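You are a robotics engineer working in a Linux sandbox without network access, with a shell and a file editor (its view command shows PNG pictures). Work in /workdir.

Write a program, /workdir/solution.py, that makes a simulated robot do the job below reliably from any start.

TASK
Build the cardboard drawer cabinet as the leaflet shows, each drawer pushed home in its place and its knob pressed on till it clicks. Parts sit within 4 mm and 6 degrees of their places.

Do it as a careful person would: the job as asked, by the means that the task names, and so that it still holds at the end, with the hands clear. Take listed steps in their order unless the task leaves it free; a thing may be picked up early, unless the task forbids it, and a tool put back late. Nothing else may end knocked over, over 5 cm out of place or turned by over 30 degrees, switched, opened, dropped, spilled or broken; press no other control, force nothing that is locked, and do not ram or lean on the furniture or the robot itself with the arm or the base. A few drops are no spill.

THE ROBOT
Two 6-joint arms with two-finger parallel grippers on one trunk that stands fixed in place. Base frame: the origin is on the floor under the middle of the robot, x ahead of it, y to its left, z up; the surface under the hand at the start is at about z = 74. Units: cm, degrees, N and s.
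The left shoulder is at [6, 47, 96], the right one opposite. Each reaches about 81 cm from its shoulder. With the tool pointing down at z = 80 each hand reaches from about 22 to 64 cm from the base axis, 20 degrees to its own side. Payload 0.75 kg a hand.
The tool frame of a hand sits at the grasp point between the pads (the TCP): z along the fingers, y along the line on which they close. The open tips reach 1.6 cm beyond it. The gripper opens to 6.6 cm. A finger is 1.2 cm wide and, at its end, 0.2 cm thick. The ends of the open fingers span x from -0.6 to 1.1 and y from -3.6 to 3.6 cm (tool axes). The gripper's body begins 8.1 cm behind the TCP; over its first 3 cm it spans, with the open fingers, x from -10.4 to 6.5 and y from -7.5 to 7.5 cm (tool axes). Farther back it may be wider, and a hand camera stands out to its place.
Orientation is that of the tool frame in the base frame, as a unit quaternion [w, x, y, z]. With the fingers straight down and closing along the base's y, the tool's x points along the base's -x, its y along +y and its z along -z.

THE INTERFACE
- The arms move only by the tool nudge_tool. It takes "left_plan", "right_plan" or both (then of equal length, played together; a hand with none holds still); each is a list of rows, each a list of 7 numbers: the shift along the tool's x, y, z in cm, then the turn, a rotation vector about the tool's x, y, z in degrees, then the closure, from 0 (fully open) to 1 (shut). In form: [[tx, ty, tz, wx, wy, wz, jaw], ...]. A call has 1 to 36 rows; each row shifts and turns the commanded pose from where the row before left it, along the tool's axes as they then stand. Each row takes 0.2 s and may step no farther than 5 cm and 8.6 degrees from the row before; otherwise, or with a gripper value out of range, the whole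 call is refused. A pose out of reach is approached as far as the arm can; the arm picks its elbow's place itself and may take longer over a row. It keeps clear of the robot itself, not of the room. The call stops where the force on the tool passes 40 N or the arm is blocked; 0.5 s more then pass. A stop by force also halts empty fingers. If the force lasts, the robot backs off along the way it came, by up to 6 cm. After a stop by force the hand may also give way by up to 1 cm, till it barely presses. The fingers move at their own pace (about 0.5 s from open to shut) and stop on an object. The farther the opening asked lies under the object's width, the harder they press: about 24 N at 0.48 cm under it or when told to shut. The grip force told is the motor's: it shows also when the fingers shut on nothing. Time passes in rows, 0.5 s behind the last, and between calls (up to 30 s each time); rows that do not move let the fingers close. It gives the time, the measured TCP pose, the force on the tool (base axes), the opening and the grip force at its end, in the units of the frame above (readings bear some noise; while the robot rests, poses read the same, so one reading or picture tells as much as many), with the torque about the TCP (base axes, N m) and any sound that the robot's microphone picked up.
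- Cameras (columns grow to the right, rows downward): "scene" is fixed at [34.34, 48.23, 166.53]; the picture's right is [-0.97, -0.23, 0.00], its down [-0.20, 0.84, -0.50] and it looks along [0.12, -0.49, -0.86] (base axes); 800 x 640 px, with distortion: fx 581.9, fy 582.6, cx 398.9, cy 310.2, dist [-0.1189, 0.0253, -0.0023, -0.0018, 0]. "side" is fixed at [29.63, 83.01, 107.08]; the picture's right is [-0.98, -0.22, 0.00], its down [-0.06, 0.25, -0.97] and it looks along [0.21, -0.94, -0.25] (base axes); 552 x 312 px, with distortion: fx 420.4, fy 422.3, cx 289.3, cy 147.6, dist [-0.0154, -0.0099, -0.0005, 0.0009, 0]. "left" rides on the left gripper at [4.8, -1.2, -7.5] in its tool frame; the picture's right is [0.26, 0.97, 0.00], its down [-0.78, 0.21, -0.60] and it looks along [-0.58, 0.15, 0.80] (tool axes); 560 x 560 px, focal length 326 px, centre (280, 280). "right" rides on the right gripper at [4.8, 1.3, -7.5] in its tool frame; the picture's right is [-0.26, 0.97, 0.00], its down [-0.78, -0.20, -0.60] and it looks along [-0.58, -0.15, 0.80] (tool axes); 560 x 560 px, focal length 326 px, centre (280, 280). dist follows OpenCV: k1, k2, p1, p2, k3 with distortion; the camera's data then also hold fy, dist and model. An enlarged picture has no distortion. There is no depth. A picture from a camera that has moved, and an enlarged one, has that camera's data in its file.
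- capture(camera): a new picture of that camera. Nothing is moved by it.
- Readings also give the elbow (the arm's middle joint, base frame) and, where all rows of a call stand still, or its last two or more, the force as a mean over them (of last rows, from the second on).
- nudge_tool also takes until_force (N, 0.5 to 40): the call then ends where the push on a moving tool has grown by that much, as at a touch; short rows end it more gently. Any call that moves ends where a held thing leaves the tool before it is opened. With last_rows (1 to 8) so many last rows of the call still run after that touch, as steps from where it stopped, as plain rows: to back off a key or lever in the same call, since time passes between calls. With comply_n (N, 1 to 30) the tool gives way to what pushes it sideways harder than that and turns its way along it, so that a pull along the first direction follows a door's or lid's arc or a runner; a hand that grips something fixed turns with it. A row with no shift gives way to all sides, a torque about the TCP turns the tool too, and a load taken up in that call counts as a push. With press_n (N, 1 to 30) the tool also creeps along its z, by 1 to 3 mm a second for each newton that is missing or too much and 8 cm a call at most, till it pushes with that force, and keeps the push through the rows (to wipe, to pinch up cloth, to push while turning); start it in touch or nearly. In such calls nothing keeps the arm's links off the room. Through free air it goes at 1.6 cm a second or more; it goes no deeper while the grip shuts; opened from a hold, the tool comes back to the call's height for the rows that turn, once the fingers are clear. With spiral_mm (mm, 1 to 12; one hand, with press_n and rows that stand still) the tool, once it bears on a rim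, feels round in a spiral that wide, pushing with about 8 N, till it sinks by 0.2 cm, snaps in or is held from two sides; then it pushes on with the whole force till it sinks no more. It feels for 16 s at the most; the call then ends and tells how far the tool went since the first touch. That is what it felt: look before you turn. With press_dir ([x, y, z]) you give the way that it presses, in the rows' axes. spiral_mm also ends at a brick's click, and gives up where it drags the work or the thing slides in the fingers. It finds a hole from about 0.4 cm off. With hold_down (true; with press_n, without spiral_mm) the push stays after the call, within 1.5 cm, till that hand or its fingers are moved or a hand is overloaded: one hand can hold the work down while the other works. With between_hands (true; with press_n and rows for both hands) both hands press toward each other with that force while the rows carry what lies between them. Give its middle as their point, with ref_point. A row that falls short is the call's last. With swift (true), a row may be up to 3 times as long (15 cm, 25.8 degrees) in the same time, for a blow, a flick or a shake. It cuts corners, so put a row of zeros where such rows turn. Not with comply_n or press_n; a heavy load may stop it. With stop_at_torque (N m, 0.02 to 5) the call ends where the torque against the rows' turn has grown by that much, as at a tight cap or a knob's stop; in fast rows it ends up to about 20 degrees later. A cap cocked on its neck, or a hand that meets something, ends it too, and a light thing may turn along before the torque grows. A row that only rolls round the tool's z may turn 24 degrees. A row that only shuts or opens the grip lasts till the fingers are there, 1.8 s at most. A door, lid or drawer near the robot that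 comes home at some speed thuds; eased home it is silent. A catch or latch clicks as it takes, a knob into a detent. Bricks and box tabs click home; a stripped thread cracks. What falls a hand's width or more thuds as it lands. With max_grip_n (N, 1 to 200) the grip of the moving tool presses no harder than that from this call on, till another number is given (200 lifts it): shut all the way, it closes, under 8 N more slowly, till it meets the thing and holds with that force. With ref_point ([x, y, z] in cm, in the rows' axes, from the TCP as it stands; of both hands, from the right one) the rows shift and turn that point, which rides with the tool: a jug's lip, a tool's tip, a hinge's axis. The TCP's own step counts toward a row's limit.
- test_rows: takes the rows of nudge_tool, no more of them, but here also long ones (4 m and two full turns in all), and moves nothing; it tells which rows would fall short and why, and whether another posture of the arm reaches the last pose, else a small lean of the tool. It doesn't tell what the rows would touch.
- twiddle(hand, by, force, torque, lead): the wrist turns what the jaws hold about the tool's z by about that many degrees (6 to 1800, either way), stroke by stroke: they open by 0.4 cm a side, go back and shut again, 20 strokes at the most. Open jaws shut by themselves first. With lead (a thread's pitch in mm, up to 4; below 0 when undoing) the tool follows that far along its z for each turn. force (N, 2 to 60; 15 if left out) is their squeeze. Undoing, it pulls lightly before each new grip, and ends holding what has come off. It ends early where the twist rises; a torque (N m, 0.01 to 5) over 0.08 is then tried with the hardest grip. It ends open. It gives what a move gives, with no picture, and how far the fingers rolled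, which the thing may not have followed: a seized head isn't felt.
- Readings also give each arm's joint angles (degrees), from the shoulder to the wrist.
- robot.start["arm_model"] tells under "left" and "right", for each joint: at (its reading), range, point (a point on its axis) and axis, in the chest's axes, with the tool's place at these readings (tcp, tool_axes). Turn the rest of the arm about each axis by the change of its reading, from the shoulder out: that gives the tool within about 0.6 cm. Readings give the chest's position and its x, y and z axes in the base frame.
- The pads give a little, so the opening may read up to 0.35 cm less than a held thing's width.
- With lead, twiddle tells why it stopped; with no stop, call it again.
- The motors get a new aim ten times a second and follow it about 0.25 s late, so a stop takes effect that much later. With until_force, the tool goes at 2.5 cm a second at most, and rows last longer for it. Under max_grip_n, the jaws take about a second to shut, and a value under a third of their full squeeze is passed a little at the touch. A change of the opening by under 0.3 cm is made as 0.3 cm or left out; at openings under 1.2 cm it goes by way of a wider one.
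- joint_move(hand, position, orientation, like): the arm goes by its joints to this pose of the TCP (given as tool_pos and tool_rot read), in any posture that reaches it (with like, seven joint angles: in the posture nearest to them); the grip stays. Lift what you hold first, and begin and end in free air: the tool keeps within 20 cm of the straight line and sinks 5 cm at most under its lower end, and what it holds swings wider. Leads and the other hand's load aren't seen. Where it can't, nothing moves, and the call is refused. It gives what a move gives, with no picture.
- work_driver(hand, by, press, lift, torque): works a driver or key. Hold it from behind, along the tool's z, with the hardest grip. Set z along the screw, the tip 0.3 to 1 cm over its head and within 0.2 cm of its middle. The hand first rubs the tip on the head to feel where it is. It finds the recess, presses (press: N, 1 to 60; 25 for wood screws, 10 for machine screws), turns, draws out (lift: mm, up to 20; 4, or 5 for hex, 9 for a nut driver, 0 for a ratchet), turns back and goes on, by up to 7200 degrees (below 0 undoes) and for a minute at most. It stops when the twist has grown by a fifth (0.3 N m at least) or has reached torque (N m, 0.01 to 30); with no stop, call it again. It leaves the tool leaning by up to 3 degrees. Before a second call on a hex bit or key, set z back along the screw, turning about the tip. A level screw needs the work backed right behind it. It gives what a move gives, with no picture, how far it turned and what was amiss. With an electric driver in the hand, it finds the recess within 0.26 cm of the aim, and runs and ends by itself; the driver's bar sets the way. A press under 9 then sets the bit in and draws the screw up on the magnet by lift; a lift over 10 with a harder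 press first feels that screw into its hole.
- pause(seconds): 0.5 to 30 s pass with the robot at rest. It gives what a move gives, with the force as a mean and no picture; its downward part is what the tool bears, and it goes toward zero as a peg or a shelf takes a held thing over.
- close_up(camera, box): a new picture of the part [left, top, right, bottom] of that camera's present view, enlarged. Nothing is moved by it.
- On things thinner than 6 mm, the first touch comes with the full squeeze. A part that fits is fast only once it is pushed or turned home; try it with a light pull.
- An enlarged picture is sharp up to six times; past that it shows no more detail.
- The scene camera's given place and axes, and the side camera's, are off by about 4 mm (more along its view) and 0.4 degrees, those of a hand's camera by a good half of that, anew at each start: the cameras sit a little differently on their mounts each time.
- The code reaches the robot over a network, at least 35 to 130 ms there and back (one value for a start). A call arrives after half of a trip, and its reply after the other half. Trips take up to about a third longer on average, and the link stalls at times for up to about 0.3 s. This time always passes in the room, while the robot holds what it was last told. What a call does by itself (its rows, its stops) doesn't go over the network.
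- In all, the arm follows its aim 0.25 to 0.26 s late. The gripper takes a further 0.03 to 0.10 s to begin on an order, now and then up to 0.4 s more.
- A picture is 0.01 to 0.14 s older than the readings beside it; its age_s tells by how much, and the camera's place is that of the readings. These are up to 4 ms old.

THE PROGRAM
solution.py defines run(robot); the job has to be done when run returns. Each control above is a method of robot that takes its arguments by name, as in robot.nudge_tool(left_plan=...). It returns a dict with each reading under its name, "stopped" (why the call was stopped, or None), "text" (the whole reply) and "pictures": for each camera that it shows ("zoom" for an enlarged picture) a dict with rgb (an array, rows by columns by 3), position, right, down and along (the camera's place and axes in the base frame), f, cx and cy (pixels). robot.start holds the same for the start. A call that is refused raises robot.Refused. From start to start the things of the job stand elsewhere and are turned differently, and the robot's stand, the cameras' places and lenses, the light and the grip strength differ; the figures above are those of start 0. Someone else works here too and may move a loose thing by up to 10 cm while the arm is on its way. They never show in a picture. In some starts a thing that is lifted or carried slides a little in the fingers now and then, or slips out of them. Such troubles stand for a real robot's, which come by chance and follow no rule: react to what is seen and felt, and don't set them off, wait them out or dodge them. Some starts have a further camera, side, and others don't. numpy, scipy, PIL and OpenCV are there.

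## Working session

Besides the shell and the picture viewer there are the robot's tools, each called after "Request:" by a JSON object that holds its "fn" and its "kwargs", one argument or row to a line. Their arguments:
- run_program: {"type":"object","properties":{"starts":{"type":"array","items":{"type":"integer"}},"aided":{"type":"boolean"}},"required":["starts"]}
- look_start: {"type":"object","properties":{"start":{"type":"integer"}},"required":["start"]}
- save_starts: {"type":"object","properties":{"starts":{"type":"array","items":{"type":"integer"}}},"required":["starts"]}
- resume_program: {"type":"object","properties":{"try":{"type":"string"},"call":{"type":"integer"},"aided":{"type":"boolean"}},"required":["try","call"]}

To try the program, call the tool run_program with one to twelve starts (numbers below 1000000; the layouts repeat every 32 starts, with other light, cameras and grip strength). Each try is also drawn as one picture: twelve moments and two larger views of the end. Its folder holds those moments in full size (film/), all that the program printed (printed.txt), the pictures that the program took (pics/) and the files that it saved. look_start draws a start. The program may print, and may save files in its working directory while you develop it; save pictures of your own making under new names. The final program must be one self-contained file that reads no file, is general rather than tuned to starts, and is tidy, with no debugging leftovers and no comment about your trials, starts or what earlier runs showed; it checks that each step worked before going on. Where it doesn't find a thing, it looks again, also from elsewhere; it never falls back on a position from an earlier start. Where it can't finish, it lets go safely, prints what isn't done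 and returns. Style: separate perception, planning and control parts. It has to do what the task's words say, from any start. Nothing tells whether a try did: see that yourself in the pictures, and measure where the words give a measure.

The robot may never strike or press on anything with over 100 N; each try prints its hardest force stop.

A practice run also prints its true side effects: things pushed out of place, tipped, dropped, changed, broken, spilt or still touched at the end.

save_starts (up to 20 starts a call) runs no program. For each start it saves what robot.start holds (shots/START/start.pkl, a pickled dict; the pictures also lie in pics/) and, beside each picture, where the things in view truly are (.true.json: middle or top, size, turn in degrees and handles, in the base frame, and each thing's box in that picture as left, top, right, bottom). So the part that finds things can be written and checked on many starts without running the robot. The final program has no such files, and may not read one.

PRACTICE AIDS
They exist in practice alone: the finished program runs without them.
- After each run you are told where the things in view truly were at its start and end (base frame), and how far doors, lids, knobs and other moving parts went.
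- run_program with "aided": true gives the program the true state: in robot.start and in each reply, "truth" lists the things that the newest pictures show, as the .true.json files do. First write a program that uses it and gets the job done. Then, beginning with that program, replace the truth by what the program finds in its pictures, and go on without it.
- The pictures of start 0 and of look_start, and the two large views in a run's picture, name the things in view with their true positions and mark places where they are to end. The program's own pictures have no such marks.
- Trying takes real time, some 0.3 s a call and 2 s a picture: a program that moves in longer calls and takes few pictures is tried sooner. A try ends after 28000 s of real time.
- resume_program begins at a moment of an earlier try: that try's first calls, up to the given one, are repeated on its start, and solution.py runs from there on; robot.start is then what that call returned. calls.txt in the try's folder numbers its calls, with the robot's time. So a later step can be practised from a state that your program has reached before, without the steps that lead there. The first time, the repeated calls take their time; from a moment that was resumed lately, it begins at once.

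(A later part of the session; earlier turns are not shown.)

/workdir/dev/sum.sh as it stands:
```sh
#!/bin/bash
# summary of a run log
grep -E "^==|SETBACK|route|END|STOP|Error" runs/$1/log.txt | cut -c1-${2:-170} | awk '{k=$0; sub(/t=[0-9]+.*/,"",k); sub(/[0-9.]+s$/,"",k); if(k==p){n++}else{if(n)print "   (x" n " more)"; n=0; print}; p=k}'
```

View /workdir/v/m.png

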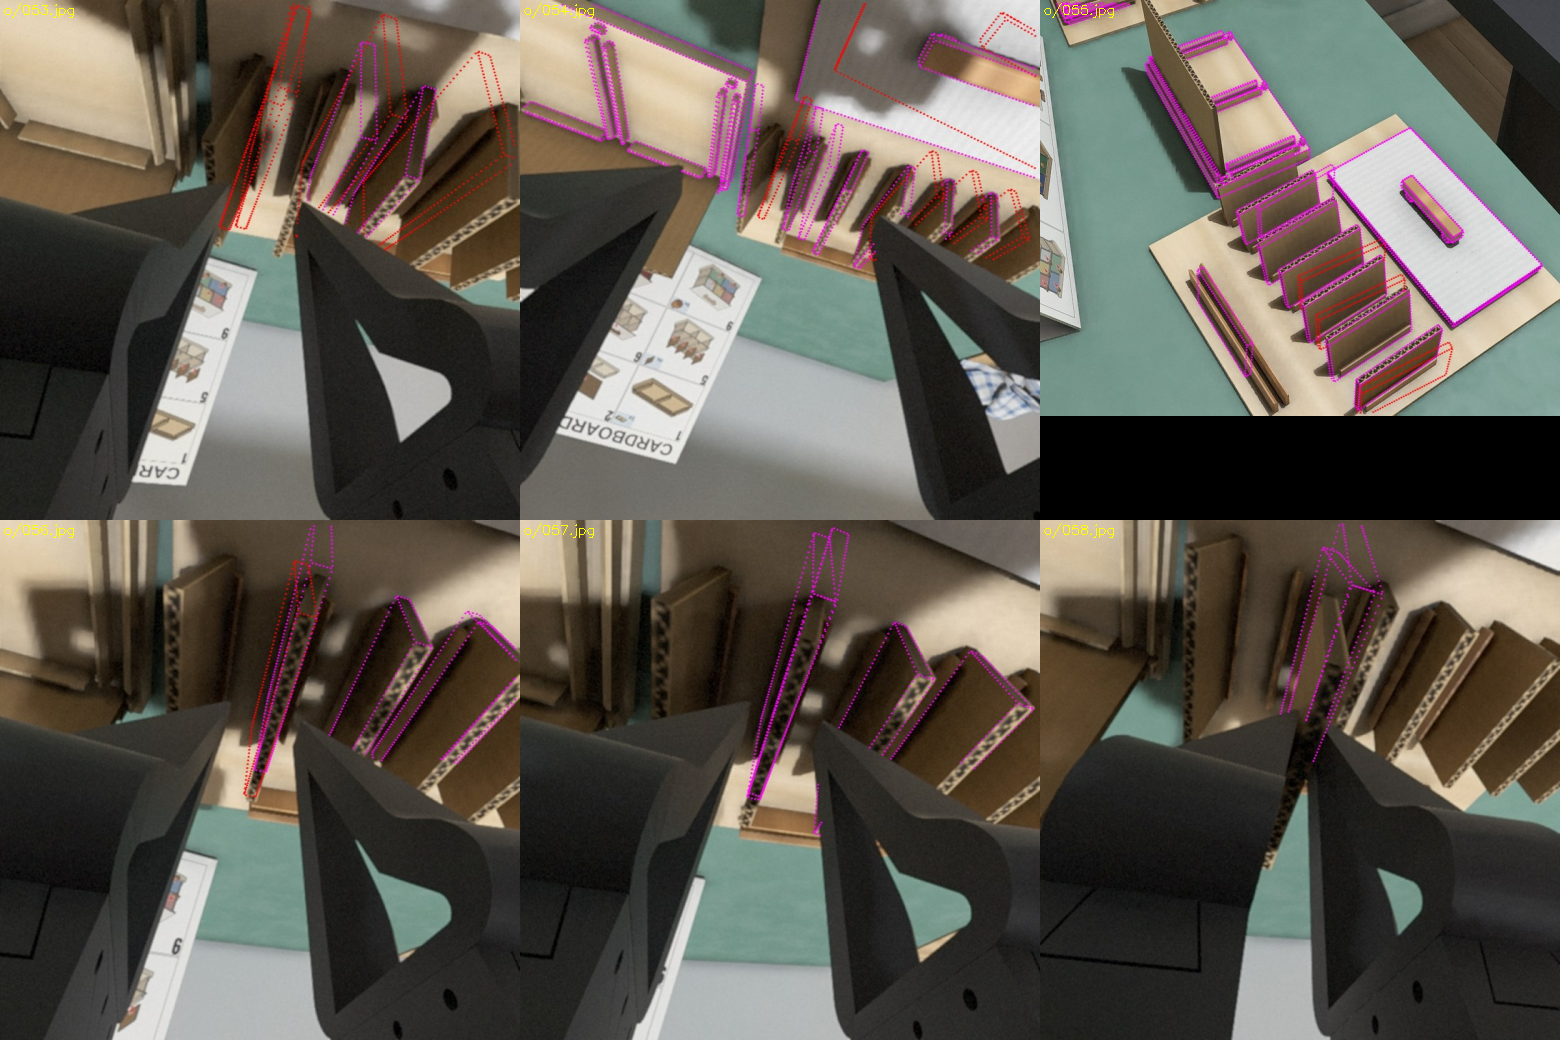

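```bash
cd /workdir; cat src/b_parts.py
```

```text
from a_geometry import *  # dev

# =============================================================================
# The kit and the robot's hands: shapes, grasps and the leaflet's steps
# The cabinet's axes: x to the right as seen from its front, y to its back, z up.
# =============================================================================

WOOD, CARD, DRAWER_CARD = (208, 184, 146), (146, 114, 76), (192, 165, 124)
WHITE, ORANGE, TEAL, DARK = (213, 214, 216), (190, 140, 98), (90, 126, 113), (38, 38, 40)
FRONTS = {"blue": (46, 93, 187), "green": (57, 139, 75), "red": (182, 53, 48), "yellow": (232, 191, 44), "white": WHITE}

TABLE_TOP, TRAY_TOP = 74.0, 74.6
FULL_OPENING, FINGERTIP = 6.6, np.array([0.3, 0.0, 1.57])
LOWER_FLOOR, UPPER_FLOOR, WALL_HEIGHT = 2.0, 8.2, 5.6
LOWER_WALLS, UPPER_WALLS = (-9.6, 0.0, 9.6), (-9.6, -3.2, 3.2, 9.6)
RAIL_SPAN, BACK_LINE, DECK_SHIFT, PEG_LENGTH, RACK_PITCH = (-4.535, 3.63), 4.48, -0.74, 0.72, 3.9
GENTLY = 4.0
HALF_TURNS = [np.eye(4), turn(X, 180), turn(Y, 180), turn(Z, 180)]


def finger_tips(opening):
    """The tapered ends of both fingers."""
    solids = []
    for s in (-1, 1):
        y = opening / 2 + 0.05
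        tip = [(-0.17, s * y, 1.57), (0.82, s * y, 1.57), (0.82, s * (y + 0.08), 1.57), (-0.17, s * (y + 0.08), 1.57)]
        root = [(-2.05, s * (y + 0.5), -3.86), (1.9, s * (y + 0.5), -3.86), (2.03, s * (y + 2.08), -3.86), (-2.05, s * (y + 2.08), -3.86)]
        solids.append(loft([tip, root], DARK))
    return solids


@functools.lru_cache(maxsize=200)
def hand_shape(opening):
    """A hand without its own small camera."""
    roots = [box((-2.6, 2.9), (s * (opening / 2 + 0.45), s * (opening / 2 + 2.7)), (-8.1, -3.8), DARK) for s in (-1, 1)]
    body = [box((-2.8, 2.8), (-7.5, 7.5), (-11, -8.1), DARK), box((-3, 3), (-3, 3), (-23, -11), DARK), box((-10.8, -3), (-2.4, 2.4), (-14.5, -9), DARK)]
    return Shape(finger_tips(opening) + roots + body)


CAMERA_SHAPE = Shape([box((2.8, 6.6), (-2.5, 2.5), (-9.8, -6.9), DARK)])
LINK_SHAPE = Shape([box((-3.4, 3.4), (-3.4, 3.4), (-3, 33), DARK)])


@functools.lru_cache(maxsize=200)
def hand_balls(side, opening):
    """Balls (x, y, z, radius) that enclose a hand; those far from the tips carry a safety margin."""
    balls = []
    for z in (1.45, 1.1, 0.7, 0.2, -0.4, -1.1, -1.9, -2.8, -3.8, -5.0, -6.3, -7.5):
        back = min(1.57 - z, 6.2)
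        inner, radius = opening / 2 + 0.06 * back, 0.11 + 0.155 * back
        low, high = -0.4 - 0.34 * back + radius, 0.9 + 0.2 * back + 0.9 * (z < -4) - radius
        balls += [(x, s * (inner + radius), z, radius) for x in np.linspace(low, high, 4 if z > 0 else 3) for s in (-1, 1)]
    body = [(x, y, -9.55, 1.75) for x in (-1.3, 1.3) for y in np.linspace(-6.1, 6.1, 6)]
    body += [(0, 0, -13, 3.0), (0, 0, -16.5, 3.4), (0, 0, -20, 4.0), (-5, 0, -13, 1.8)]
    body += [(x, y, z, 1.8) for x, z in ((-7.1, -11.9), (-9.2, -11.0)) for y in (-1, 1)]
    across = 1.25 if side == "right" else -1.25
    body += [(5.3, across, -8.2, 1.3), (3.6, across, -9, 1.0)]
    return np.vstack([balls, np.array(body) + [0, 0, 0, 0.6]])


@dataclass(eq=False)
class Grasp:
    """The tool's pose in a part's axes, the width between the fingers, their opening before, and how poor a choice it is."""

    pose: np.ndarray
    width: float
    opening: float
    cost: float
    squeeze: float = 200.0


def pinches(tip, closing, approach, tilts, width, cost=0.0, gap=0.9, rise=0.0, squeeze=200.0, by_corner=False):
    """Grasps with the fingertips at a point and the hand swung about the closing line.
    Tilted tips are lifted off a floor by rise, or have their lower corner at the point."""
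    grasps = []
    for tilt, way in itertools.product(tilts, (1, -1)):
        point = np.array(tip) - approach * rise * abs(math.sin(tilt * DEG))
        T = frame(point, rotation(closing * tilt * DEG) @ approach, way * closing)
        T = T @ pose(-FINGERTIP - by_corner * np.clip(1.3 * T[:3, 0] @ approach, -0.45, 0.45) * X)
        grasps.append(Grasp(T, width, min(width + 2 * gap, FULL_OPENING), cost + (tilt / 60) ** 2, squeeze))
    return grasps


class Model:
    """A thing to look for: its shape, the sides that can point up when it rests, and the moves after which it looks much the same."""

    def __init__(self, name, solids, ups, lookalikes=()):
        self.name, self.shape = name, Shape(solids)
        self.rests = [self.resting(unit(up)) for up in ups]
        self.lookalikes = [pose(self.shape.middle) @ move @ pose(-self.shape.middle) for move in lookalikes]
        points = np.concatenate([np.linspace(a, b, 2 + int(np.linalg.norm(b - a))) for a, b in self.shape.ends])
        self.points = points[np.unique(np.round(points / 0.9), axis=0, return_index=True)[1]]

    def resting(self, up):
        """The pose in which it rests over the origin of a level top."""
        T = inverse(frame(self.shape.middle, up, Y if abs(up[1]) < 0.8 else np.cross(up, X)))
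        return shift(z=-apply(T, self.shape.vertices)[:, 2].min()) @ T


class Kind(Model):
    """A sort of part, with its grasps, the turns that leave it the same, and the side that tells it from its look-alikes."""

    def __init__(self, name, solids, grasps, ups, lookalikes=(), telling=Z, symmetries=(np.eye(4),)):
        super().__init__(name, solids, ups, lookalikes)
        self.telling, self.symmetries = telling, list(symmetries)
        self.grasps = [replace(g, pose=S @ g.pose) for g in grasps if self.leaves_room(g) for S in self.symmetries]
        distinct = np.unique([np.round(g.pose, 2).ravel() + 0.0 for g in self.grasps], axis=0, return_index=True)[1]
        self.grasps = [self.grasps[i] for i in sorted(distinct)]
        self.grasp_poses = np.array([g.pose for g in self.grasps])
        self.grasp_costs = np.array([g.cost for g in self.grasps])
        twins = [np.abs((inverse(S) @ self.grasp_poses)[:, None] - self.grasp_poses).sum((2, 3)).argmin(1) for S in self.symmetries]
        self.twins = {grasp: [(S, self.grasps[twin[i]]) for S, twin in zip(self.symmetries, twins)] for i, grasp in enumerate(self.grasps)}

    def leaves_room(self, grasp):
        balls = hand_balls("right", grasp.opening)
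        return np.all(self.shape.clearance(apply(grasp.pose, balls[:, :3])) > balls[:, 3] - 0.05)


def rail(inner, outward, base, height, axis, span):
    """A strip beside a slot, chamfered toward it; a height below 0 hangs down."""
    top, outer = base + height, inner + 0.41 * outward
    outline = [(inner, base), (outer, base), (outer, top), (outer - 0.17 * outward, top), (inner, top - math.copysign(0.38, height))]
    return prism(outline, axis, span, WOOD)


def slots(middles, base, height, axis=1, span=RAIL_SPAN):
    return [rail(middle + 0.335 * s, s, base, height, axis, span) for middle in middles for s in (-1, 1)]


def wall_slots(middles, floor):
    return slots(middles, floor, 1.1) + [rail(-5.045, -1, floor, 0.84, 0, (x - 0.3, x + 0.3)) for x in middles]


def plinth_kind():
    solids = [box((-10.6, 10.6), (-5.655, 5.655), (0.3, LOWER_FLOOR), WOOD), *wall_slots(LOWER_WALLS, LOWER_FLOOR)]
    solids.append(rail(BACK_LINE + 0.335, 1, LOWER_FLOOR, 1.41, 0, (-10, 10)))
    for s in (-1, 1):
        solids.append(rail(BACK_LINE - 0.335, -1, LOWER_FLOOR, 1.41, 0, (1.3 * s, 8.28 * s)))
        solids.append(rail(10 * s, s, LOWER_FLOOR, 1.1, 1, (BACK_LINE - 0.3, BACK_LINE + 0.3)))
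    return Kind("plinth", solids, pinches((0, 0.1, LOWER_FLOOR + 0.08), X, -Z, range(-40, 41, 10), 1.49, rise=0.7), [Z], [turn(Z, 180)])


def panel_kind(name, length, height, places):
    """A wall or the back: x across its thickness, y along it."""
    grasps = []
    for y in places:
        grasps += pinches((0, y, height / 2 - 1.9), X, -Z, range(-60, 61, 15), 0.6, 0.25 * y)
    grasps += pinches((0, length / 2 - 2.2, 0), X, -Y, (-30, 0, 30), 0.6, 1.0)
    if height < FULL_OPENING - 0.6:
        grasps += [g for y in (0, 2.4) for g in pinches((-0.18, y, 0), Z, -X, (-15, 0, 15), height, 2 + 0.3 * y, rise=0.5, squeeze=GENTLY)]
    solids = [fluted(box((-0.3, 0.3), (-length / 2, length / 2), (-height / 2, height / 2), CARD), 2)]
    return Kind(name, solids, grasps, [Z, X], symmetries=HALF_TURNS)


def deck_kind():
    solids = [fluted(box((-10.5, 10.5), (DECK_SHIFT - 4.8, DECK_SHIFT + 4.8), (0, 0.6), CARD), 1), *wall_slots(UPPER_WALLS, 0.6), *slots(LOWER_WALLS, 0, -0.7)]
    grasps = []
    for x in UPPER_WALLS:
        grasps += pinches((x, DECK_SHIFT, 0.68), X, -Z, range(-45, 46, 15), 1.49, 0.5 * abs(x) - 1.6, rise=0.7)
    for x in LOWER_WALLS:
        grasps += pinches((x, DECK_SHIFT, -0.08), X, Z, (-20, 0, 20), 1.49, 1 + 0.3 * abs(x), rise=0.7)
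    for s in (-1, 1):
        grasps += [g for x in (-6.4, 6.4) for g in pinches((x, DECK_SHIFT + 2.8 * s, 0.3), Z, -s * Y, (-30, 0, 30), 0.6, 2.0)]
    return Kind("deck", solids, grasps, [Z, -Z], [turn(Z, 180)])


def roof_kind():
    solids = [fluted(box((-10.6, 10.6), (-5.66, 5.66), (0, 0.6), CARD, ends=WHITE), 1), box((-4.14, 4.14), (-0.67, 0.67), (1.6, 2.65), ORANGE)]
    solids += [box((2.53 * s, 3.46 * s), (-0.53, 0.53), (0.6, 1.6), ORANGE) for s in (-1, 1)]
    solids += slots(UPPER_WALLS, 0, -0.7) + slots([BACK_LINE], 0, -0.7, 0, (-10, 10))
    grasps = pinches((0, 0, 1.45), Y, -Z, range(-60, 61, 10), 1.34)
    for s in (-1, 1):
        grasps += pinches((3.2 * s, -0.5, -0.08), X, Z, (-20, 0, 20), 1.49, 2.0, rise=0.7)
        grasps += pinches((6.4 * s, -3.6, 0.3), Z, Y, (-30, 0, 30), 0.6, 2.5)
    return Kind("roof", solids, grasps, [Z, (0, 0.35, -1), (0, -0.35, -1)], [turn(Z, 180)], -Z)


def drawer_kind(colour, width):
    """A drawer's origin is at the foot of its peg."""
    half, body = width / 2, width / 2 - 0.47
    rear = [(body, 8.1), (body - 0.3, 8.4), (0.3 - body, 8.4), (-body, 8.1)]
    solids = [box((-half, half), (0, 0.34), (-2.58, 2.58), FRONTS[colour]), prism([(-body, 0.34), (body, 0.34), *rear], 2, (-2.6, -2.35), DRAWER_CARD)]
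    solids += [box((s * body, s * (body - 0.25)), (0.34, 8.1), (-2.35, 1.8), DRAWER_CARD) for s in (-1, 1)]
    solids += [prism(rear, 2, (-2.6, 1.8), DRAWER_CARD), lathe([(0.24, 0), (0.24, 0.58), (0.16, PEG_LENGTH)], ORANGE, 10).placed(turn(X, 90))]
    grasps = []
    for roll in range(-60, 91, 30):
        grasps += pinches((0, -0.1, 0), rotation(Y * roll * DEG) @ X, Y, (-40, -30, -15, 0, 15, 30, 40), 0.48, abs(roll) / 150, gap=0.7, by_corner=True)
    grasps += [g for x in (0, -0.3 * width, 0.3 * width) for g in pinches((x, 0.17, 0.9), Y, -Z, (-30, 0, 30), 0.34, 2.0, gap=0.7)]
    grasps += pinches((0, 8.25, 0.2), Y, -Z, (-30, 0, 30), 0.3, 2.0, gap=0.7)
    for s in (-1, 1):
        grasps += pinches((s * (body - 0.125), 4.2, 0.2), X, -Z, range(-45, 46, 15), 0.25, 1.5, gap=0.7)
        grasps += pinches((s * (body - 1.6), 4.2, -0.4), Z, -s * X, range(-45, 46, 15), 4.4, 4.0, squeeze=GENTLY)
    if width < FULL_OPENING - 0.6:
        for tip, approach in (((0, 4.2, -0.6), Z), ((0, 4.2, -0.2), -Z), ((0, 6.2, -0.4), -Y)):
            grasps += pinches(tip, X, approach, range(-45, 46, 15), 2 * body, 4.0, squeeze=GENTLY)
    lookalikes = [turn(Y, angle) for angle in ((90, 180, 270) if width < FULL_OPENING else (180,))]
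    return Kind(colour + " drawer", solids, grasps, [-Y, Z, (0, -0.1, -1), (1, -0.06, 0), (-1, -0.06, 0)], lookalikes)


def knob_kind():
    """A knob's origin is at the mouth of its hole."""
    solids = [lathe([(0.61, 0), (0.61, 0.93)], ORANGE, 16), lathe([(0.86, 0.93), (0.86, 1.65), (0.78, 1.82), (0.61, 1.9)], ORANGE, 16)]
    grasps = []
    for tilt in range(0, 136, 15):
        approach = rotation(X * tilt * DEG) @ -Z
        grasps += pinches(1.3 * Z + 0.75 * approach, X, approach, [0], 1.72, (tilt / 60) ** 2, gap=0.7)
    for tilt in (90, 135, 180):
        approach = rotation(X * tilt * DEG) @ -Z
        grasps += pinches(0.3 * Z + 0.4 * approach, X, approach, [0], 1.22, 2.0, gap=0.7)
    return Kind("knob", solids, grasps, [Z, -Z, Y], [turn(X, 180)], X, [turn(Z, a) for a in range(0, 360, 30)])


PLINTH, DECK, ROOF, KNOB = plinth_kind(), deck_kind(), roof_kind(), knob_kind()
WALL, BACK = panel_kind("wall", 9.0, WALL_HEIGHT, (0, 1.7, 3.3)), panel_kind("back", 19.8, 11.8, (0, 2.5, 5))
DRAWERS = {colour: drawer_kind(colour, 8.7 if colour in ("blue", "green") else 5.5) for colour in FRONTS}
RACKED = [(WALL, shift(RACK_PITCH * n, 0, WALL_HEIGHT / 2)) for n in range(-3, 4)] + [(BACK, shift(0, 10, 5.9) @ turn(Z, 90))]
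RACK = Model("rack", [solid.placed(T) for kind, T in RACKED for solid in kind.shape.solids], [Z], [shift(RACK_PITCH), shift(-RACK_PITCH)])


@dataclass(eq=False)
class Place:
    """Where a part belongs, in the axes of the part that it sits on (the host; None for the plinth).
    Each entry is a way in, as shifts from that pose: where it begins, where to look, the last point in free air, and where the hand lets go."""

    name: str
    kind: Kind
    pose: np.ndarray
    entries: list
    host: "Place" = None

    @property
    def host_pose(self):
        """The host's pose on the plinth."""
        return np.eye(4) if self.host is None else self.host.host_pose @ self.host.pose


def leaflet():
    """The places in the order of the leaflet's steps."""
    def walls(level, xs, floor, host):
        entry = [(0, -2.5, 7.0), (0, -0.6, 2.8), (0, -0.08, 1.6), (0, -0.08, 0)]
        return [Place(f"{level} wall {n + 1}", WALL, shift(x, -0.42, floor + WALL_HEIGHT / 2), [entry], host) for n, x in enumerate(xs)]

    def drawer(colour, x, floor, host):
        entries = [[(0, -11.5, 2.5), (0, -10.4, 0.5), (0, -9.5, 0.4), (0, -short, 0.03)] for short in (2.8, 3.9)]
        return Place(colour + " drawer", DRAWERS[colour], shift(x, RAIL_SPAN[0] - 0.34, floor + 2.6), entries, host)

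    back = Place("back", BACK, shift(0, BACK_LINE, LOWER_FLOOR + 5.9) @ turn(Z, 90), [[(0, 0, 5.5), (0, 0, 3.0), (0, 0, 1.8), (0, 0, 0)]])
    deck = Place("deck", DECK, shift(z=UPPER_FLOOR - 0.6), [[(0, -3.0, 5.0), (0, -0.7, 2.3), (0, -0.03, 1.1), (0, -0.03, 0)]])
    roof = Place("roof", ROOF, shift(z=UPPER_FLOOR + WALL_HEIGHT), [[(0, 0, 4.5), (0, 0, 2.3), (0, 0, 1.1), (0, -0.05, 0)]])
    drawers = [drawer(colour, x, LOWER_FLOOR, None) for colour, x in (("blue", -4.8), ("green", 4.8))]
    drawers += [drawer(colour, x, 0.6, deck) for colour, x in (("red", -6.4), ("yellow", 0), ("white", 6.4))]
    entry = [(0, -5.0, 1.0), (0, -2.4, 0), (0, -PEG_LENGTH - 0.35, 0), (0, 0, 0)]
    knobs = [Place(colour + " knob", KNOB, turn(X, 90), [entry], host) for colour, host in zip(FRONTS, drawers)]
    return [back, *walls("lower", LOWER_WALLS, LOWER_FLOOR, None), deck, *walls("upper", UPPER_WALLS, 0.6, deck), roof, *drawers, *knobs]


LEAFLET = leaflet()
TOWS = [g for x in LOWER_WALLS for g in pinches((x, -0.4, LOWER_FLOOR + 0.08), X, -Z, range(-50, 51, 10), 1.49, rise=0.7)]
PUSHES = pinches((0, 0, 0), X, Y, range(-60, 61, 10), 2.8, gap=0, rise=0.55)
HOLDING_SPOTS = np.array([(x, y, 0.6) for x in (-8.8, -6.4, -3.2, 0, 3.2, 6.4, 8.8) for y in (-3.6, 2.8)])
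```

```bash
cd /workdir; sed -n 1,261p src/e1_search.py; sed -n 120,290p src/d_belief.py
```

```text
from e_search import *  # dev

# =============================================================================
# Perception, part 4: searching the table for a part in several views at once
# =============================================================================


def sphere_points(count):
    k = np.arange(count) + 0.5
    z, around = 1 - 2 * k / count, k * math.pi * (3 - math.sqrt(5))
    return np.column_stack([np.sqrt(1 - z**2) * np.cos(around), np.sqrt(1 - z**2) * np.sin(around), z])


SIGHT_LINES, SKETCH_POINTS, SKETCH_DISTANCE = sphere_points(160).astype(np.float32), 90, 60.0


@functools.cache
class Sketches:
    """For each sight line, points spread over the faces and over the edges that show of a shape.
    Every third of the face points lies just outside of the outline instead."""

    def __init__(self, shape):
        self.shape, self.rng = shape, np.random.default_rng(0)
        eyes = [frame(shape.middle + SKETCH_DISTANCE * line, -line, np.cross(line, (0.3, 0.5, 0.8))) for line in SIGHT_LINES]
        self.points, self.planes, areas = map(np.array, zip(*map(self.faces, eyes)))
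        self.edges = np.array([self.outline(eye) for eye in eyes], np.float32)
        self.weights = areas / areas.mean()
        self.paints, self.paint_of = np.unique(shape.paints, axis=0, return_inverse=True)

    def spread_over(self, items):
        return self.rng.permutation(items[np.linspace(0, len(items) - 1, SKETCH_POINTS).astype(int)])

    def faces(self, eye):
        corners, rim = apply(inverse(eye), self.shape.vertices), min(0.4 * self.shape.radius, 1.0) / SKETCH_DISTANCE
        low, high = (corners[:, :2] / corners[:, 2:]).min(0) - rim, (corners[:, :2] / corners[:, 2:]).max(0) + rim
        grid = (np.indices((26, 26)).reshape(2, -1).T + self.rng.uniform(size=(26 * 26, 2))) / 26
        rays = np.pad(low + grid * (high - low), ((0, 0), (0, 1)), constant_values=1) @ eye[:3, :3].T
        reach, plane = self.shape.cast(eye[:3, 3], rays)
        hits, misses = np.flatnonzero(np.isfinite(reach)), np.flatnonzero(np.isinf(reach))
        gaps, nearest = cKDTree(rays[hits]).query(rays[misses])
        reach[misses], plane[misses] = reach[hits[nearest]], plane[hits[nearest]]
        chosen = self.spread_over(hits)
        chosen[2::3] = self.rng.choice(misses[gaps < 1.3 * rim], SKETCH_POINTS // 3)
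        return np.float32(eye[:3, 3] + rays[chosen] * reach[chosen, None]), plane[chosen], np.prod(high - low) * len(hits)

    def outline(self, eye):
        ends = self.shape.ends[showing_edges(self.shape, eye[:3, 3])]
        runs = ends[:, 1] - ends[:, 0]
        lengths = np.linalg.norm(np.cross(runs, eye[:3, 2]), axis=1)
        edge = np.sort(self.rng.choice(len(ends), 500, p=lengths / lengths.sum()))
        points = ends[edge, 0] + self.rng.uniform(0.05, 0.95, (500, 1)) * runs[edge]
        chosen = self.spread_over(np.flatnonzero(self.shape.cast(eye[:3, 3], points - eye[:3, 3], 0.02)[0] >= 1))
        return np.concatenate([points[chosen], points[chosen] + 0.1 * unit(runs[edge[chosen]])])


def paint_density(seen, paints, lit):
    """How likely tones are for paints on faces that look up (lit = 1) or aside (lit = 0)."""
    def bell(x, middle, width):
        return np.exp(-0.5 * ((x - middle) / width) ** 2) / (2.5 * width)

    shade, miss, scatter = colour_miss(seen, paints)
    brightness = 0.7 * lit * bell(shade, 0.03, 0.14) + (1 - 0.7 * lit) * bell(shade, 1.0, 0.55)
    return brightness * np.exp(-0.5 * miss**2) / (2 * math.pi * scatter**2)


def edge_maps(tones):
    """For eight directions, how much more of an edge runs that way near each pixel than is usual around there."""
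    dx, dy = (cv2.Sobel(tones, cv2.CV_32F, *order, scale=1 / 8) for order in ((1, 0), (0, 1)))
    across = [np.linalg.norm(math.cos(a) * dy - math.sin(a) * dx, axis=2) for a in np.arange(8) * math.pi / 8]
    clean = [np.maximum(across[k] - 1.3 * across[(k + 4) % 8], 0) ** 2 for k in range(8)]
    near = [cv2.GaussianBlur(cv2.dilate(c / (c + 0.035**2), np.ones((3, 3))), (0, 0), 1.0) for c in clean]
    return np.array([m - 0.6 * cv2.GaussianBlur(m, (0, 0), 8) - 0.15 for m in near])


class Evidence:
    """A view at half size that tells how much better a shape would explain its pixels than what is known so far."""

    def __init__(self, view, bodies):
        self.view, self.tones, self.ratios = view, view.level(1), {}
        self.edges, self.bare = edge_maps(self.tones), is_teal(self.tones)
        cells = np.clip((self.tones - np.float32([2.5, -1.6, -1.6])) / 0.08, 0, 39).astype(int)
        counts = np.zeros((40, 40, 40))
        np.add.at(counts, tuple(cells.reshape(-1, 3).T), 1 / (cells[..., 0].size * 0.08**3))
        self.background = ndimage.gaussian_filter(counts, (1.5, 0.6, 0.6))[tuple(np.moveaxis(cells, -1, 0))] + 0.3
        self.depth = np.full(self.tones.shape[:2], 1e4, np.float32)
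        self.explain(view.arms + bodies)

    def explain(self, bodies):
        """Takes in things (base frame) that are known to be there."""
        back, (rows, columns) = inverse(self.view.pose), self.depth.shape
        pixels = np.moveaxis(np.indices(self.depth[::2, ::2].shape)[::-1], 0, -1) * 4.0
        paints, normals, depth = (a.repeat(2, 0).repeat(2, 1)[:rows, :columns] for a in render(self.view, pixels, [(shape, back @ T) for shape, T in bodies]))
        front = depth < self.depth
        self.background[front] += np.nan_to_num(paint_density(self.tones[front], paints[front], normals[front][:, 2] > 0.7))
        self.edges[:, ndimage.binary_dilation(front, iterations=2)] *= 0.4
        self.depth, self.ratios = np.minimum(self.depth, depth), {}

    def ratio(self, paint, lit):
        if (paint, lit) not in self.ratios:
            odds = paint_density(self.tones, np.float32(paint), lit) / self.background
            self.ratios[paint, lit] = np.log(np.where(self.bare, 0.1, 0.6) + 0.8 * np.minimum(odds, 50)).astype(np.float32)
        return self.ratios[paint, lit]

    def cells(self, points, poses):
        """Row, column and visibility of each pose's points, and their pixels."""
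        points = points @ poses[:, :3, :3].transpose(0, 2, 1) + poses[:, None, :3, 3]
        pixels = self.view.project(points)
        u, v = np.moveaxis((pixels.clip(0, self.view.size - 2) / 2 + 0.5).astype(int), -1, 0)
        return v, u, self.view.inside(pixels) & (points[..., 2] > 2) & (points[..., 2] < self.depth[v, u] + 0.5), pixels

    def score(self, shape, poses, count):
        """The evidence for each pose of the shape from so many of its face points (with all of them, from its edges too), and the share that shows."""
        sketches, seen = Sketches(shape), (inverse(self.view.pose) @ poses).astype(np.float32)
        line = np.argmax((inverse(seen)[:, :3, 3] - np.float32(shape.middle)) @ SIGHT_LINES.T, axis=1)
        planes = sketches.planes[line, :count]
        maps = np.array([[self.ratio(tuple(paint), lit) for lit in (0, 1)] for paint in sketches.paints])
        lit = np.take_along_axis(poses[:, 2, :3] @ shape.planes[:, :3].T > 0.7, planes, axis=1)
        v, u, shows, _ = self.cells(sketches.points[line, :count], seen)
        ratios = maps[sketches.paint_of[planes], lit.astype(int), v, u] * shows
        ratios[:, 2::3] = -1.5 * np.maximum(ratios[:, 2::3], 0)
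        score = 1.5 * ratios.mean(1)
        if count == SKETCH_POINTS:
            v, u, shows, pixels = self.cells(sketches.edges[line], seen)
            runs = pixels[:, count:] - pixels[:, :count]
            way = np.rint(np.arctan2(runs[..., 1], runs[..., 0]) * 8 / math.pi).astype(int) % 8
            score += 6 * (self.edges[way, v[:, :count], u[:, :count]] * shows[:, :count]).mean(1)
        return score * np.sqrt(sketches.weights[line]), shows.mean(1)


@dataclass
class Find:
    """A thing as several views agree on it; margin is by how much it beats its look-alikes."""

    model: Model
    pose: np.ndarray
    covariance: np.ndarray
    merit: float = -math.inf
    good: bool = False
    margin: float = math.inf


def has_room(model, T, bodies):
    """Whether the model lies above the table and clear of the bodies."""
    points, middle = apply(T, model.points), apply(T, model.shape.middle)
    if points[:, 2].min() < TABLE_TOP - 1.5:
        return False
    for shape, other in bodies:
        if np.linalg.norm(apply(other, shape.middle) - middle) < shape.radius + model.shape.radius:
            local = apply(inverse(other), (points + middle) / 2)
            if np.mean(np.all((local > shape.low - 0.3) & (local < shape.high + 0.3), axis=1)) > 0.35:
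                return False
    return True


class Search:
    def __init__(self, views, bodies):
        self.views, self.bodies = views, list(bodies)
        self.evidence = [Evidence(view, self.bodies) for view in views]

    def explain(self, shape, T):
        self.bodies.append((shape, T))
        for evidence in self.evidence:
            evidence.explain([(shape, T)])

    def score(self, shape, poses, count=SKETCH_POINTS):
        batches = [np.sum([evidence.score(shape, poses[i : i + 4000], count) for evidence in self.evidence], axis=0) for i in range(0, len(poses), 4000)]
        score, shown = np.concatenate(batches, axis=1)
        return score / np.maximum(shown, 1) ** 0.7 - 3 * np.maximum(0.4 - shown, 0)

    def may_hold(self, points):
        """Which points show in some view, and in none with the bare table behind them."""
        cells = [(evidence, *evidence.cells(points, inverse(evidence.view.pose)[None])[:3]) for evidence in self.evidence]
        return np.any([shows for *_, shows in cells], axis=0)[0] & ~np.any([shows & evidence.bare[v, u] for evidence, v, u, shows in cells], axis=0)[0]

    def guesses(self, shape, rest, low, high, count):
        """Distinct poses of the shape, resting that way between the corners low and high, that look likely."""
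        rng = np.random.default_rng(0)
        pitch = float(np.clip(shape.radius / 4, 0.5, 2.0))
        spots = np.mgrid[low[0] : high[0] : pitch, low[1] : high[1] : pitch].reshape(2, -1).T
        yaws = np.arange(0, 360, 90 if shape.radius < 2 else 20 if shape.radius < 8 else 10)

        def poses(states):
            T = np.repeat(np.eye(4)[None], len(states), axis=0)
            T[:, :3, :3], T[:, :3, 3] = about(2, states[:, 3] * DEG), states[:, :3]
            return T @ rest

        def ranked(states, points):
            return states[np.argsort(-self.score(shape, poses(states), points))]

        def distinct(states, count):
            chosen = []
            while len(chosen) < count and len(states):
                chosen.append(states[0])
                gaps = states - states[0]
                turned = np.abs((gaps[:, 3] + 180) % 360 - 180) * DEG * 0.4 * max(shape.radius - 1.6, 0)
                states = states[np.hypot(gaps[:, 0], gaps[:, 1]) + turned > 2 * pitch]
            return np.array(chosen)

        spots = np.pad(spots, ((0, 0), (0, 1)), constant_values=(TABLE_TOP + TRAY_TOP) / 2)
        spots = spots[self.may_hold(spots + apply(rest, shape.middle))]
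        if len(spots) == 0:
            return np.zeros((0, 4, 4))
        states = np.column_stack([np.repeat(spots, len(yaws), axis=0), np.tile(yaws, len(spots))])
        states = ranked(ranked(states, 24)[:3000], 75)
        for scale, seeds in ((1.0, 40), (0.5, 20), (0.25, 2 * count)):
            states = distinct(states, max(seeds, count))
            tries = states[:, None] + scale * rng.normal(size=(len(states), 80, 4)) * [0.5 * pitch, 0.5 * pitch, 0.2, 8] * (np.arange(80) > 0)[:, None]
            tries[..., 2] = tries[..., 2].clip(TABLE_TOP, TRAY_TOP)
            states = ranked(tries.reshape(-1, 4), SKETCH_POINTS)
        return poses(distinct(states, count))

    def verify(self, model, T):
        """Fits the model in view after view, the closest first."""
        def closeness(view):
            seen = apply(inverse(view.pose) @ T, shape.vertices)
            return np.mean(view.inside(view.project(seen)) & (seen[:, 2] > 2)) * view.f / max(seen[:, 2].mean(), 1)

        shape, fits, colours = model.shape, [], []
        covariance = resting_doubt(model, T, 0.6, 6, 0.25, min(40 / shape.radius, 6))
        for view in sorted((view for view in self.views if closeness(view) > 1), key=closeness, reverse=True)[:4]:
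            back = inverse(view.pose)
            blockers = in_the_way(shape, back @ T, [(other, back @ at) for other, at in self.bodies + view.arms])
            noise = carried(spread(0.3, 0.7), pose(-shape.middle))
            fit = fit_shape(view, shape, back @ T, covariance + noise, blockers)
            if fit.count >= FEWEST_POINTS:
                fits.append(fit)
                colours.append(colour_agreement(view, shape, fit.pose, blockers))
                if fit.support > GOOD_SUPPORT:
                    information, pull = fit.evidence(back @ T, noise)
                    covariance = np.linalg.inv(np.linalg.inv(covariance) + information)
                    T = moved(T, covariance @ pull)
                elif len(fits) == 1 and fit.support < GOOD_SUPPORT - 0.08:
                    break
        if not fits:
            return Find(model, T, covariance)
        support, colour = np.average([[fit.support for fit in fits], colours], axis=1, weights=[fit.count for fit in fits])
        merit = sum(fit.merit for fit in fits) + 0.5 * shape.radius * self.score(shape, T[None])[0]
        return Find(model, T, covariance, merit, support > 0.4 and colour > GOOD_COLOUR and merit > 5.5 and has_room(model, T, self.bodies))

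    def find(self, model, low, high):
        """The best find between the corners, or None."""
        guesses = np.concatenate([self.guesses(model.shape, rest, low, high, 5) for rest in model.rests])
        if len(guesses) == 0:
            return None
        finds = [self.verify(model, T) for T in guesses[np.argsort(-self.score(model.shape, guesses))[:10]]]
        best = max((find for find in finds if find.good), key=lambda find: find.merit, default=None)
        if best is None or not model.lookalikes:
            return best
        rivals = sorted([best, *(self.verify(model, best.pose @ move) for move in model.lookalikes)], key=lambda find: -find.merit)
        return replace(rivals[0], margin=rivals[0].merit - rivals[1].merit)

    def find_all(self, models, low, high):
        """Yields as many of the models as can be found, the clearest first; each one found helps to find the rest."""
        models = list(models)
        while finds := [find for model in dict.fromkeys(models) if (find := self.find(model, low, high))]:
            finds.sort(key=lambda find: -find.merit / find.model.shape.radius)
            for find in finds:
                if find is finds[0] or (find.merit > 5 * find.model.shape.radius and has_room(find.model, find.pose, self.bodies)):
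                    models.remove(find.model)
                    self.explain(find.model.shape, find.pose)
                    yield find

    WANDER = spread(0.13, 0.3)

    def __init__(self, belief, arm):
        super().__init__(belief, Linkage(belief, arm), np.eye(4), self.WANDER)
        self.arm, self.side, self.last = arm, arm.side, arm.q
        self.load, self.grasp, self.slack = None, None, 0.0

    def catch_up(self):
        travel, self.last = np.abs(self.arm.q - self.last).sum(), self.arm.q
        kept = math.exp(-travel / (90 * DEG))
        self.local = blend(np.eye(4), self.local, kept)
        self.belief.fade(self.columns, kept, (1 - kept**2) * self.WANDER)
        self.belief.fade(self.parent.columns, 1.0, np.eye(6) * min(travel, 2.0) * (0.015 * DEG) ** 2)

    @property
    def angles(self):
        return self.arm.q + self.parent.offsets

    def reading_for(self, T, like):
        """What the joints have to read for the true tool to be at T."""
        return self.arm.kinematics.nearest(T @ inverse(self.local), like + self.parent.offsets) - self.parent.offsets

    def bodies(self):
        return self.arm.kinematics.bodies(self.angles, self.arm.opening)


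class Thing(Node):
    """A part of the kit. It lies loose (no parent), is held (a hand) or is built in (the part that it sits on).
    A firm part is measured as a piece of its parent's shape."""

    def __init__(self, belief, kind, T, covariance):
        super().__init__(belief, None, T, covariance)
        self.kind, self.shape, self.place, self.firm = kind, kind.shape, None, False
        self.certain, self.misses = True, 0

    def shift_by(self, move, added):
        """Takes the thing to lie at a pose that is given in its own axes."""
        self.reset(self.parent, self.local @ move, carried(self.belief.covariance[self.columns, self.columns], move) + added)

    def detach(self, parent, covariance):
        """Leaves the thing where it is, but from now on with another parent."""
        self.reset(parent, self.pose if parent is None else inverse(parent.pose) @ self.pose, covariance)

    @property
    def middle(self):
        return apply(self.pose, self.shape.middle)

    @property
    def loose(self):
        return self.parent is None


def resting_doubt(kind, T, sideways, yaw, height=0.05, tilt=0.3):
    """The covariance for a part that rests at T."""
    level = pose(apply(T, kind.shape.middle))
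    return carried(spread((sideways, sideways, height), (tilt, tilt, yaw)), inverse(level) @ T)


def grip_doubt(thing, slide, swing, skew=0.8):
    """The covariance for a held part: it may slide and swing between the pads, but hardly skew."""
    return carried(spread((slide, 0.04, slide), (skew, swing, skew)), pose(-FINGERTIP) @ thing.local)


def play_of(thing):
    """The covariance for a part in its place: the back can lean in its slot, and the others can slide."""
    if thing.kind is BACK:
        return carried(spread((0.05, 0.02, 0.01), (2.5, 0.03, 0.1)), shift(0, -BACK_LINE, -LOWER_FLOOR) @ thing.local)
    if thing.kind in (DECK, ROOF):
        return spread((0.05, 0.2, 0.02), (0.1, 0.1, 0.2))
    return carried(spread((0.1, 0.25, 0.02), (0.1, 0.1, 1.0)), pose(-thing.shape.middle))


def leeway_of(thing):
    """How far a part may have been pushed in its place; the deck and the roof give way with the back."""
    return 4 * play_of(thing) + spread((0, 0.7 * (thing.kind in (DECK, ROOF)), 0), 0)


def offset_of(thing):
    """How far a part's middle lies from its place."""
    return ((thing.local - thing.place.pose) @ pose(thing.shape.middle))[:3, 3]


def protrusion(drawer):
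    """How far a drawer stands out, together with the part that it sits on."""
    return -offset_of(drawer)[1] - (min(offset_of(drawer.parent)[1], 0) if drawer.parent.place else 0)


class World:
    """All that is believed: hands, cameras, parts and the table."""

    def __init__(self, arms, start):
        self.belief = Belief()
        self.hands = {side: Hand(self.belief, arm) for side, arm in arms.items()}
        self.cameras, self.mounts, self.lenses = {}, {}, {}
        for name, picture in start["pictures"].items():
            view = self.lenses[name] = View(picture, name, [])
            if name in self.hands:
                self.mounts[name] = inverse(arms[name].read) @ view.given
                self.cameras[name] = Node(self.belief, self.hands[name], self.mounts[name], spread((0.17, 0.17, 0.25), 0.3))
            else:
                self.cameras[name] = Node(self.belief, None, view.given, spread((0.45, 0.45, 0.9), 0.45))
        self.things, self.plinth, self.table = [], None, None
        self.last_seen, self.lost = {}, []

    def add(self, kind, T, covariance):
        self.things.append(Thing(self.belief, kind, T, covariance))
        if kind is PLINTH:
            self.plinth = self.things[-1]
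        return self.things[-1]

    def forget(self, thing):
        """Drops a part that is not where it was believed to be."""
        self.last_seen[thing.kind] = thing.middle
        if isinstance(thing.parent, Hand):
            thing.parent.load = None
        self.things.remove(thing)
        self.lost.append(thing.kind)

    def loose(self, kind=None):
        return [thing for thing in self.things if thing.loose and kind in (None, thing.kind)]

    def held(self):
        return [hand.load for hand in self.hands.values() if hand.load is not None]

    def missing(self):
        """The kinds of all parts whose whereabouts are not known."""
        kinds = [PLINTH] + [place.kind for place in LEAFLET]
        for thing in self.things:
            kinds.remove(thing.kind)
        return kinds

    def built(self):
        return [thing for thing in self.things if thing.place is not None]

    def frame(self):
        """The parts of the cabinet's frame that can move a little on the plinth."""
        return [thing for thing in self.built() if thing.kind in (BACK, DECK, ROOF)]

    def landmarks(self):
        """Points that move if the cabinet is shoved or racked."""
        corners = apply(self.plinth.pose, np.array([10 * X, -10 * X]))
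        return np.vstack([corners, *(thing.middle for thing in self.frame() if thing.kind is not BACK)])

    def racking(self):
        """How far the roof lies off its place."""
        roof = self.part_at("roof")
        return 0.0 if roof is None else np.linalg.norm(offset_of(roof)[:2])

    def part_at(self, name):
        return next((thing for thing in self.built() if thing.place.name == name), None)

    def host_of(self, place):
        return self.plinth if place.host is None else self.part_at(place.host.name)

    def rebuild(self):
        """Gives each part the shape that it makes with the firm parts on it."""
        for host in self.things:
            firm = [solid.placed(thing.local) for thing in self.things if thing.firm and thing.parent is host for solid in thing.shape.solids]
            host.shape = Shape(host.kind.shape.solids + firm) if firm else host.kind.shape

    def jostle(self, things):
        """Allows for the cabinet having been touched: it may have slid, and its frame and these parts may have moved within their play."""
        self.plinth.loosen(resting_doubt(PLINTH, self.plinth.pose, 0.1, 0.5, 0, 0))
        for thing in self.built():
            if thing in self.frame() or thing in things:
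                thing.reset(thing.parent, thing.local, play_of(thing))

    def obstacles(self, without=()):
        """Each part's own shape and pose."""
        return [(thing.kind.shape, thing.pose) for thing in self.things if thing not in without]
```

```bash
cd /workdir; dev/sum.sh 031_start5 130 | sed -n '/== green drawer/,$p' | head -70; grep -E "^==|TRUTH" runs/031_start5/log.txt | sed 's/wall\[[^;]*; //g' | sed -n '/== green drawer/,$p' | cut -c1-330 | head -24
```

```text
== green drawer t=802 call=598 real=1817
  route pick r w0.48 tilt40 c1.3 | fit r w0.48 tilt56 c1.9F 0.5s
  route fit r w0.48 tilt56 c1.8F 0.4s
== push green drawer home t=868 call=649 real=1979
!! SETBACK the right arm finds no way t=887 call=654
== push green drawer home t=887 call=654 real=2004
!! SETBACK the right arm finds no way t=893 call=660
== push green drawer home t=893 call=660 real=2012
!! SETBACK the right arm finds no way t=900 call=666
== push green drawer home t=900 call=666 real=2022
!! SETBACK the right arm finds no way t=906 call=672
== push green drawer home t=906 call=672 real=2031
!! SETBACK the right arm finds no way t=912 call=678
== push green drawer home t=912 call=678 real=2041
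!! SETBACK the right arm finds no way t=918 call=684
== red drawer t=918 call=684 real=2050
  route pick r w0.48 tilt15 c0.1 | fit r w0.48 tilt75 c0.7 1.4s
  route fit r w0.48 tilt75 c0.7 1.1s
== push red drawer home t=988 call=735 real=2239
== yellow drawer t=1037 call=765 real=2356
  route pick r w0.48 tilt9 c0.2 | put down r w0.48 tilt0 c0.1,r w0.48 tilt15 c0.2[ 30. -18.  82.] | fit r w0.48 tilt75 c0.7F 1.7s
  route put down r w0.48 tilt0 c0.1,r w0.48 tilt15 c0.2[ 30. -18.  82.] | fit r w0.48 tilt75 c0.7F 0.7s
  route pick r w0.48 tilt15 c0.2 | fit r w0.48 tilt75 c0.7F 0.9s
  route fit r w0.48 tilt76 c0.7F 0.9s
== push yellow drawer home t=1147 call=838 real=2596
== white drawer t=1200 call=871 real=2707
  route pick r w0.48 tilt7 c0.3 | fit r w0.48 tilt75 c0.7F 0.8s
  route fit r w0.48 tilt75 c0.7F 0.6s
== push white drawer home t=1274 call=921 real=2860
== straighten cabinet for blue knob t=1297 call=942 real=2916
== push white drawer home t=1334 call=969 real=2983
== blue knob t=1364 call=999 real=3053
  route pick r w1.72 tilt44 c1.0F | fit r w1.72 tilt45 c1.3 1.1s
   (x1 more)
  route fit r w1.72 tilt44 c1.4 0.4s
== green knob t=1445 call=1054 real=3237
  route pick r w1.72 tilt44 c0.7 | fit r w1.72 tilt52 c1.5 1.2s
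   (x1 more)
  route fit r w1.72 tilt50 c1.5 0.3s
!! SETBACK the knob does not go in as it is held t=1476 call=1069
== green knob t=1476 call=1069 real=3299
  route put down r w1.72 tilt43 c2.2,r w1.72 tilt29 c0.6[ 32. -14.  74.] | fit r w1.72 tilt59 c1.5F 6.9s
  route pick r w1.72 tilt30 c0.7 | fit r w1.72 tilt59 c1.5F 0.5s
  route fit r w1.72 tilt58 c1.6 0.4s
!! SETBACK the knob does not go in t=1750 call=1319
== green knob t=1750 call=1319 real=3958
  route fit r w1.72 tilt61 c4.5 0.3s
!! SETBACK the knob does not go in as it is held t=1752 call=1324
== green knob t=1752 call=1324 real=3979
  route put down r w1.72 tilt27 c1.6,r w1.72 tilt29 c0.6[ 30. -19.  74.] | fit r w1.72 tilt59 c1.5 8.2s
  route pick r w1.72 tilt45 c1.1 | fit r w1.72 tilt52 c1.3 0.4s
  route fit r w1.72 tilt50 c1.6 0.3s
!! SETBACK the right arm finds no way t=1808 call=1349
== green knob t=1808 call=1349 real=4118
  route fit r w1.72 tilt50 c4.6 0.3s
!! SETBACK the right arm finds no way t=1814 call=1355
== green knob t=1814 call=1355 real=4140
  route fit r w1.72 tilt50 c7.6 0.3s
!! SETBACK the right arm finds no way t=1821 call=1361
END t=1821 calls=1361 real=4161
== green drawer t=802 call=598 real=1817
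  TRUTH plinth [48.1, -5.2, 75.7] -90.0 back[0.  4.5 7.9] y0 t0; deck[ 0.  -0.7  8.1] y0 t0; roof[-0.2  0.1 14.8] y0 t0; blue[-4.8 -1.2  4.6] y0 t90; green[ 4.8 -5.   4.6] y0 t90
== push green drawer home t=868 call=649 real=1979
  TRUTH plinth [48.1, -5.2, 75.7] -90.0 back[0.  4.5 7.9] y0 t0; deck[ 0.  -0.7  8.1] y0 t0; roof[-0.2  0.1 14.8] y0 t0; blue[-4.8 -1.2  4.6] y0 t90; green[ 4.8 -5.   4.6] y0 t90
== push green drawer home t=887 call=654 real=2004
  TRUTH plinth [48.1, -5.2, 75.7] -90.0 back[0.  4.5 7.9] y0 t0; deck[ 0.  -0.7  8.1] y0 t0; roof[-0.2  0.1 14.8] y0 t0; blue[-4.8 -1.2  4.6] y0 t90; green[ 4.8 -5.   4.6] y0 t90
== push green drawer home t=893 call=660 real=2012
  TRUTH plinth [48.1, -5.2, 75.7] -90.0 back[0.  4.5 7.9] y0 t0; deck[ 0.  -0.7  8.1] y0 t0; roof[-0.2  0.1 14.8] y0 t0; blue[-4.8 -1.2  4.6] y0 t90; green[ 4.8 -5.   4.6] y0 t90
== push green drawer home t=900 call=666 real=2022
  TRUTH plinth [48.1, -5.2, 75.7] -90.0 back[0.  4.5 7.9] y0 t0; deck[ 0.  -0.7  8.1] y0 t0; roof[-0.2  0.1 14.8] y0 t0; blue[-4.8 -1.2  4.6] y0 t90; green[ 4.8 -5.   4.6] y0 t90
== push green drawer home t=906 call=672 real=2031
  TRUTH plinth [48.1, -5.2, 75.7] -90.0 back[0.  4.5 7.9] y0 t0; deck[ 0.  -0.7  8.1] y0 t0; roof[-0.2  0.1 14.8] y0 t0; blue[-4.8 -1.2  4.6] y0 t90; green[ 4.8 -5.   4.6] y0 t90
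== push green drawer home t=912 call=678 real=2041
  TRUTH plinth [48.1, -5.2, 75.7] -90.0 back[0.  4.5 7.9] y0 t0; deck[ 0.  -0.7  8.1] y0 t0; roof[-0.2  0.1 14.8] y0 t0; blue[-4.8 -1.2  4.6] y0 t90; green[ 4.8 -5.   4.6] y0 t90
== red drawer t=918 call=684 real=2050
  TRUTH plinth [48.1, -5.2, 75.7] -90.0 back[0.  4.5 7.9] y0 t0; deck[ 0.  -0.7  8.1] y0 t0; roof[-0.2  0.1 14.8] y0 t0; blue[-4.8 -1.2  4.6] y0 t90; green[ 4.8 -5.   4.6] y0 t90; red[-6.5 -3.8 10.8] y0 t90
== push red drawer home t=988 call=735 real=2239
  TRUTH plinth [48.1, -5.2, 75.7] -90.0 back[0.  4.7 7.9] y0 t2; deck[ 0.  -0.7  8.1] y0 t0; roof[-0.1  0.3 14.8] y0 t0; blue[-4.8 -1.2  4.6] y0 t90; green[ 4.8 -5.   4.6] y0 t90; red[-6.3 -1.1 10.8] y-1 t90
== yellow drawer t=1037 call=765 real=2356
  TRUTH plinth [48.1, -5.2, 75.7] -90.0 back[0.  4.7 7.9] y0 t2; deck[ 0.  -0.7  8.1] y0 t0; roof[-0.1  0.3 14.8] y0 t0; blue[-4.8 -1.2  4.6] y0 t90; green[ 4.8 -5.   4.6] y0 t90; red[-6.3 -1.1 10.8] y-1 t90; yellow[ 0.  -3.8 10.8] y0 t90
== push yellow drawer home t=1147 call=838 real=2596
  TRUTH plinth [48.1, -5.2, 75.7] -90.0 back[0.  4.7 7.9] y0 t2; deck[ 0.  -0.7  8.1] y0 t0; roof[-0.1  0.3 14.8] y0 t0; blue[-4.8 -1.2  4.6] y0 t90; green[ 4.8 -5.   4.6] y0 t90; red[-6.3 -1.1 10.8] y-1 t90; yellow[ 0.1 -1.1 10.8] y-1 t90
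== white drawer t=1200 call=871 real=2707
  TRUTH plinth [48.1, -5.2, 75.7] -90.0 back[0.  4.7 7.9] y0 t2; deck[ 0.  -0.7  8.1] y0 t0; roof[-0.1  0.3 14.8] y0 t0; blue[-4.8 -1.2  4.6] y0 t90; green[ 4.8 -5.   4.6] y0 t90; red[-6.3 -1.1 10.8] y-1 t90; yellow[ 0.1 -1.1 10.8] y-1 t90; white[ 6.2 -3.9 10.8] y0 t90
```

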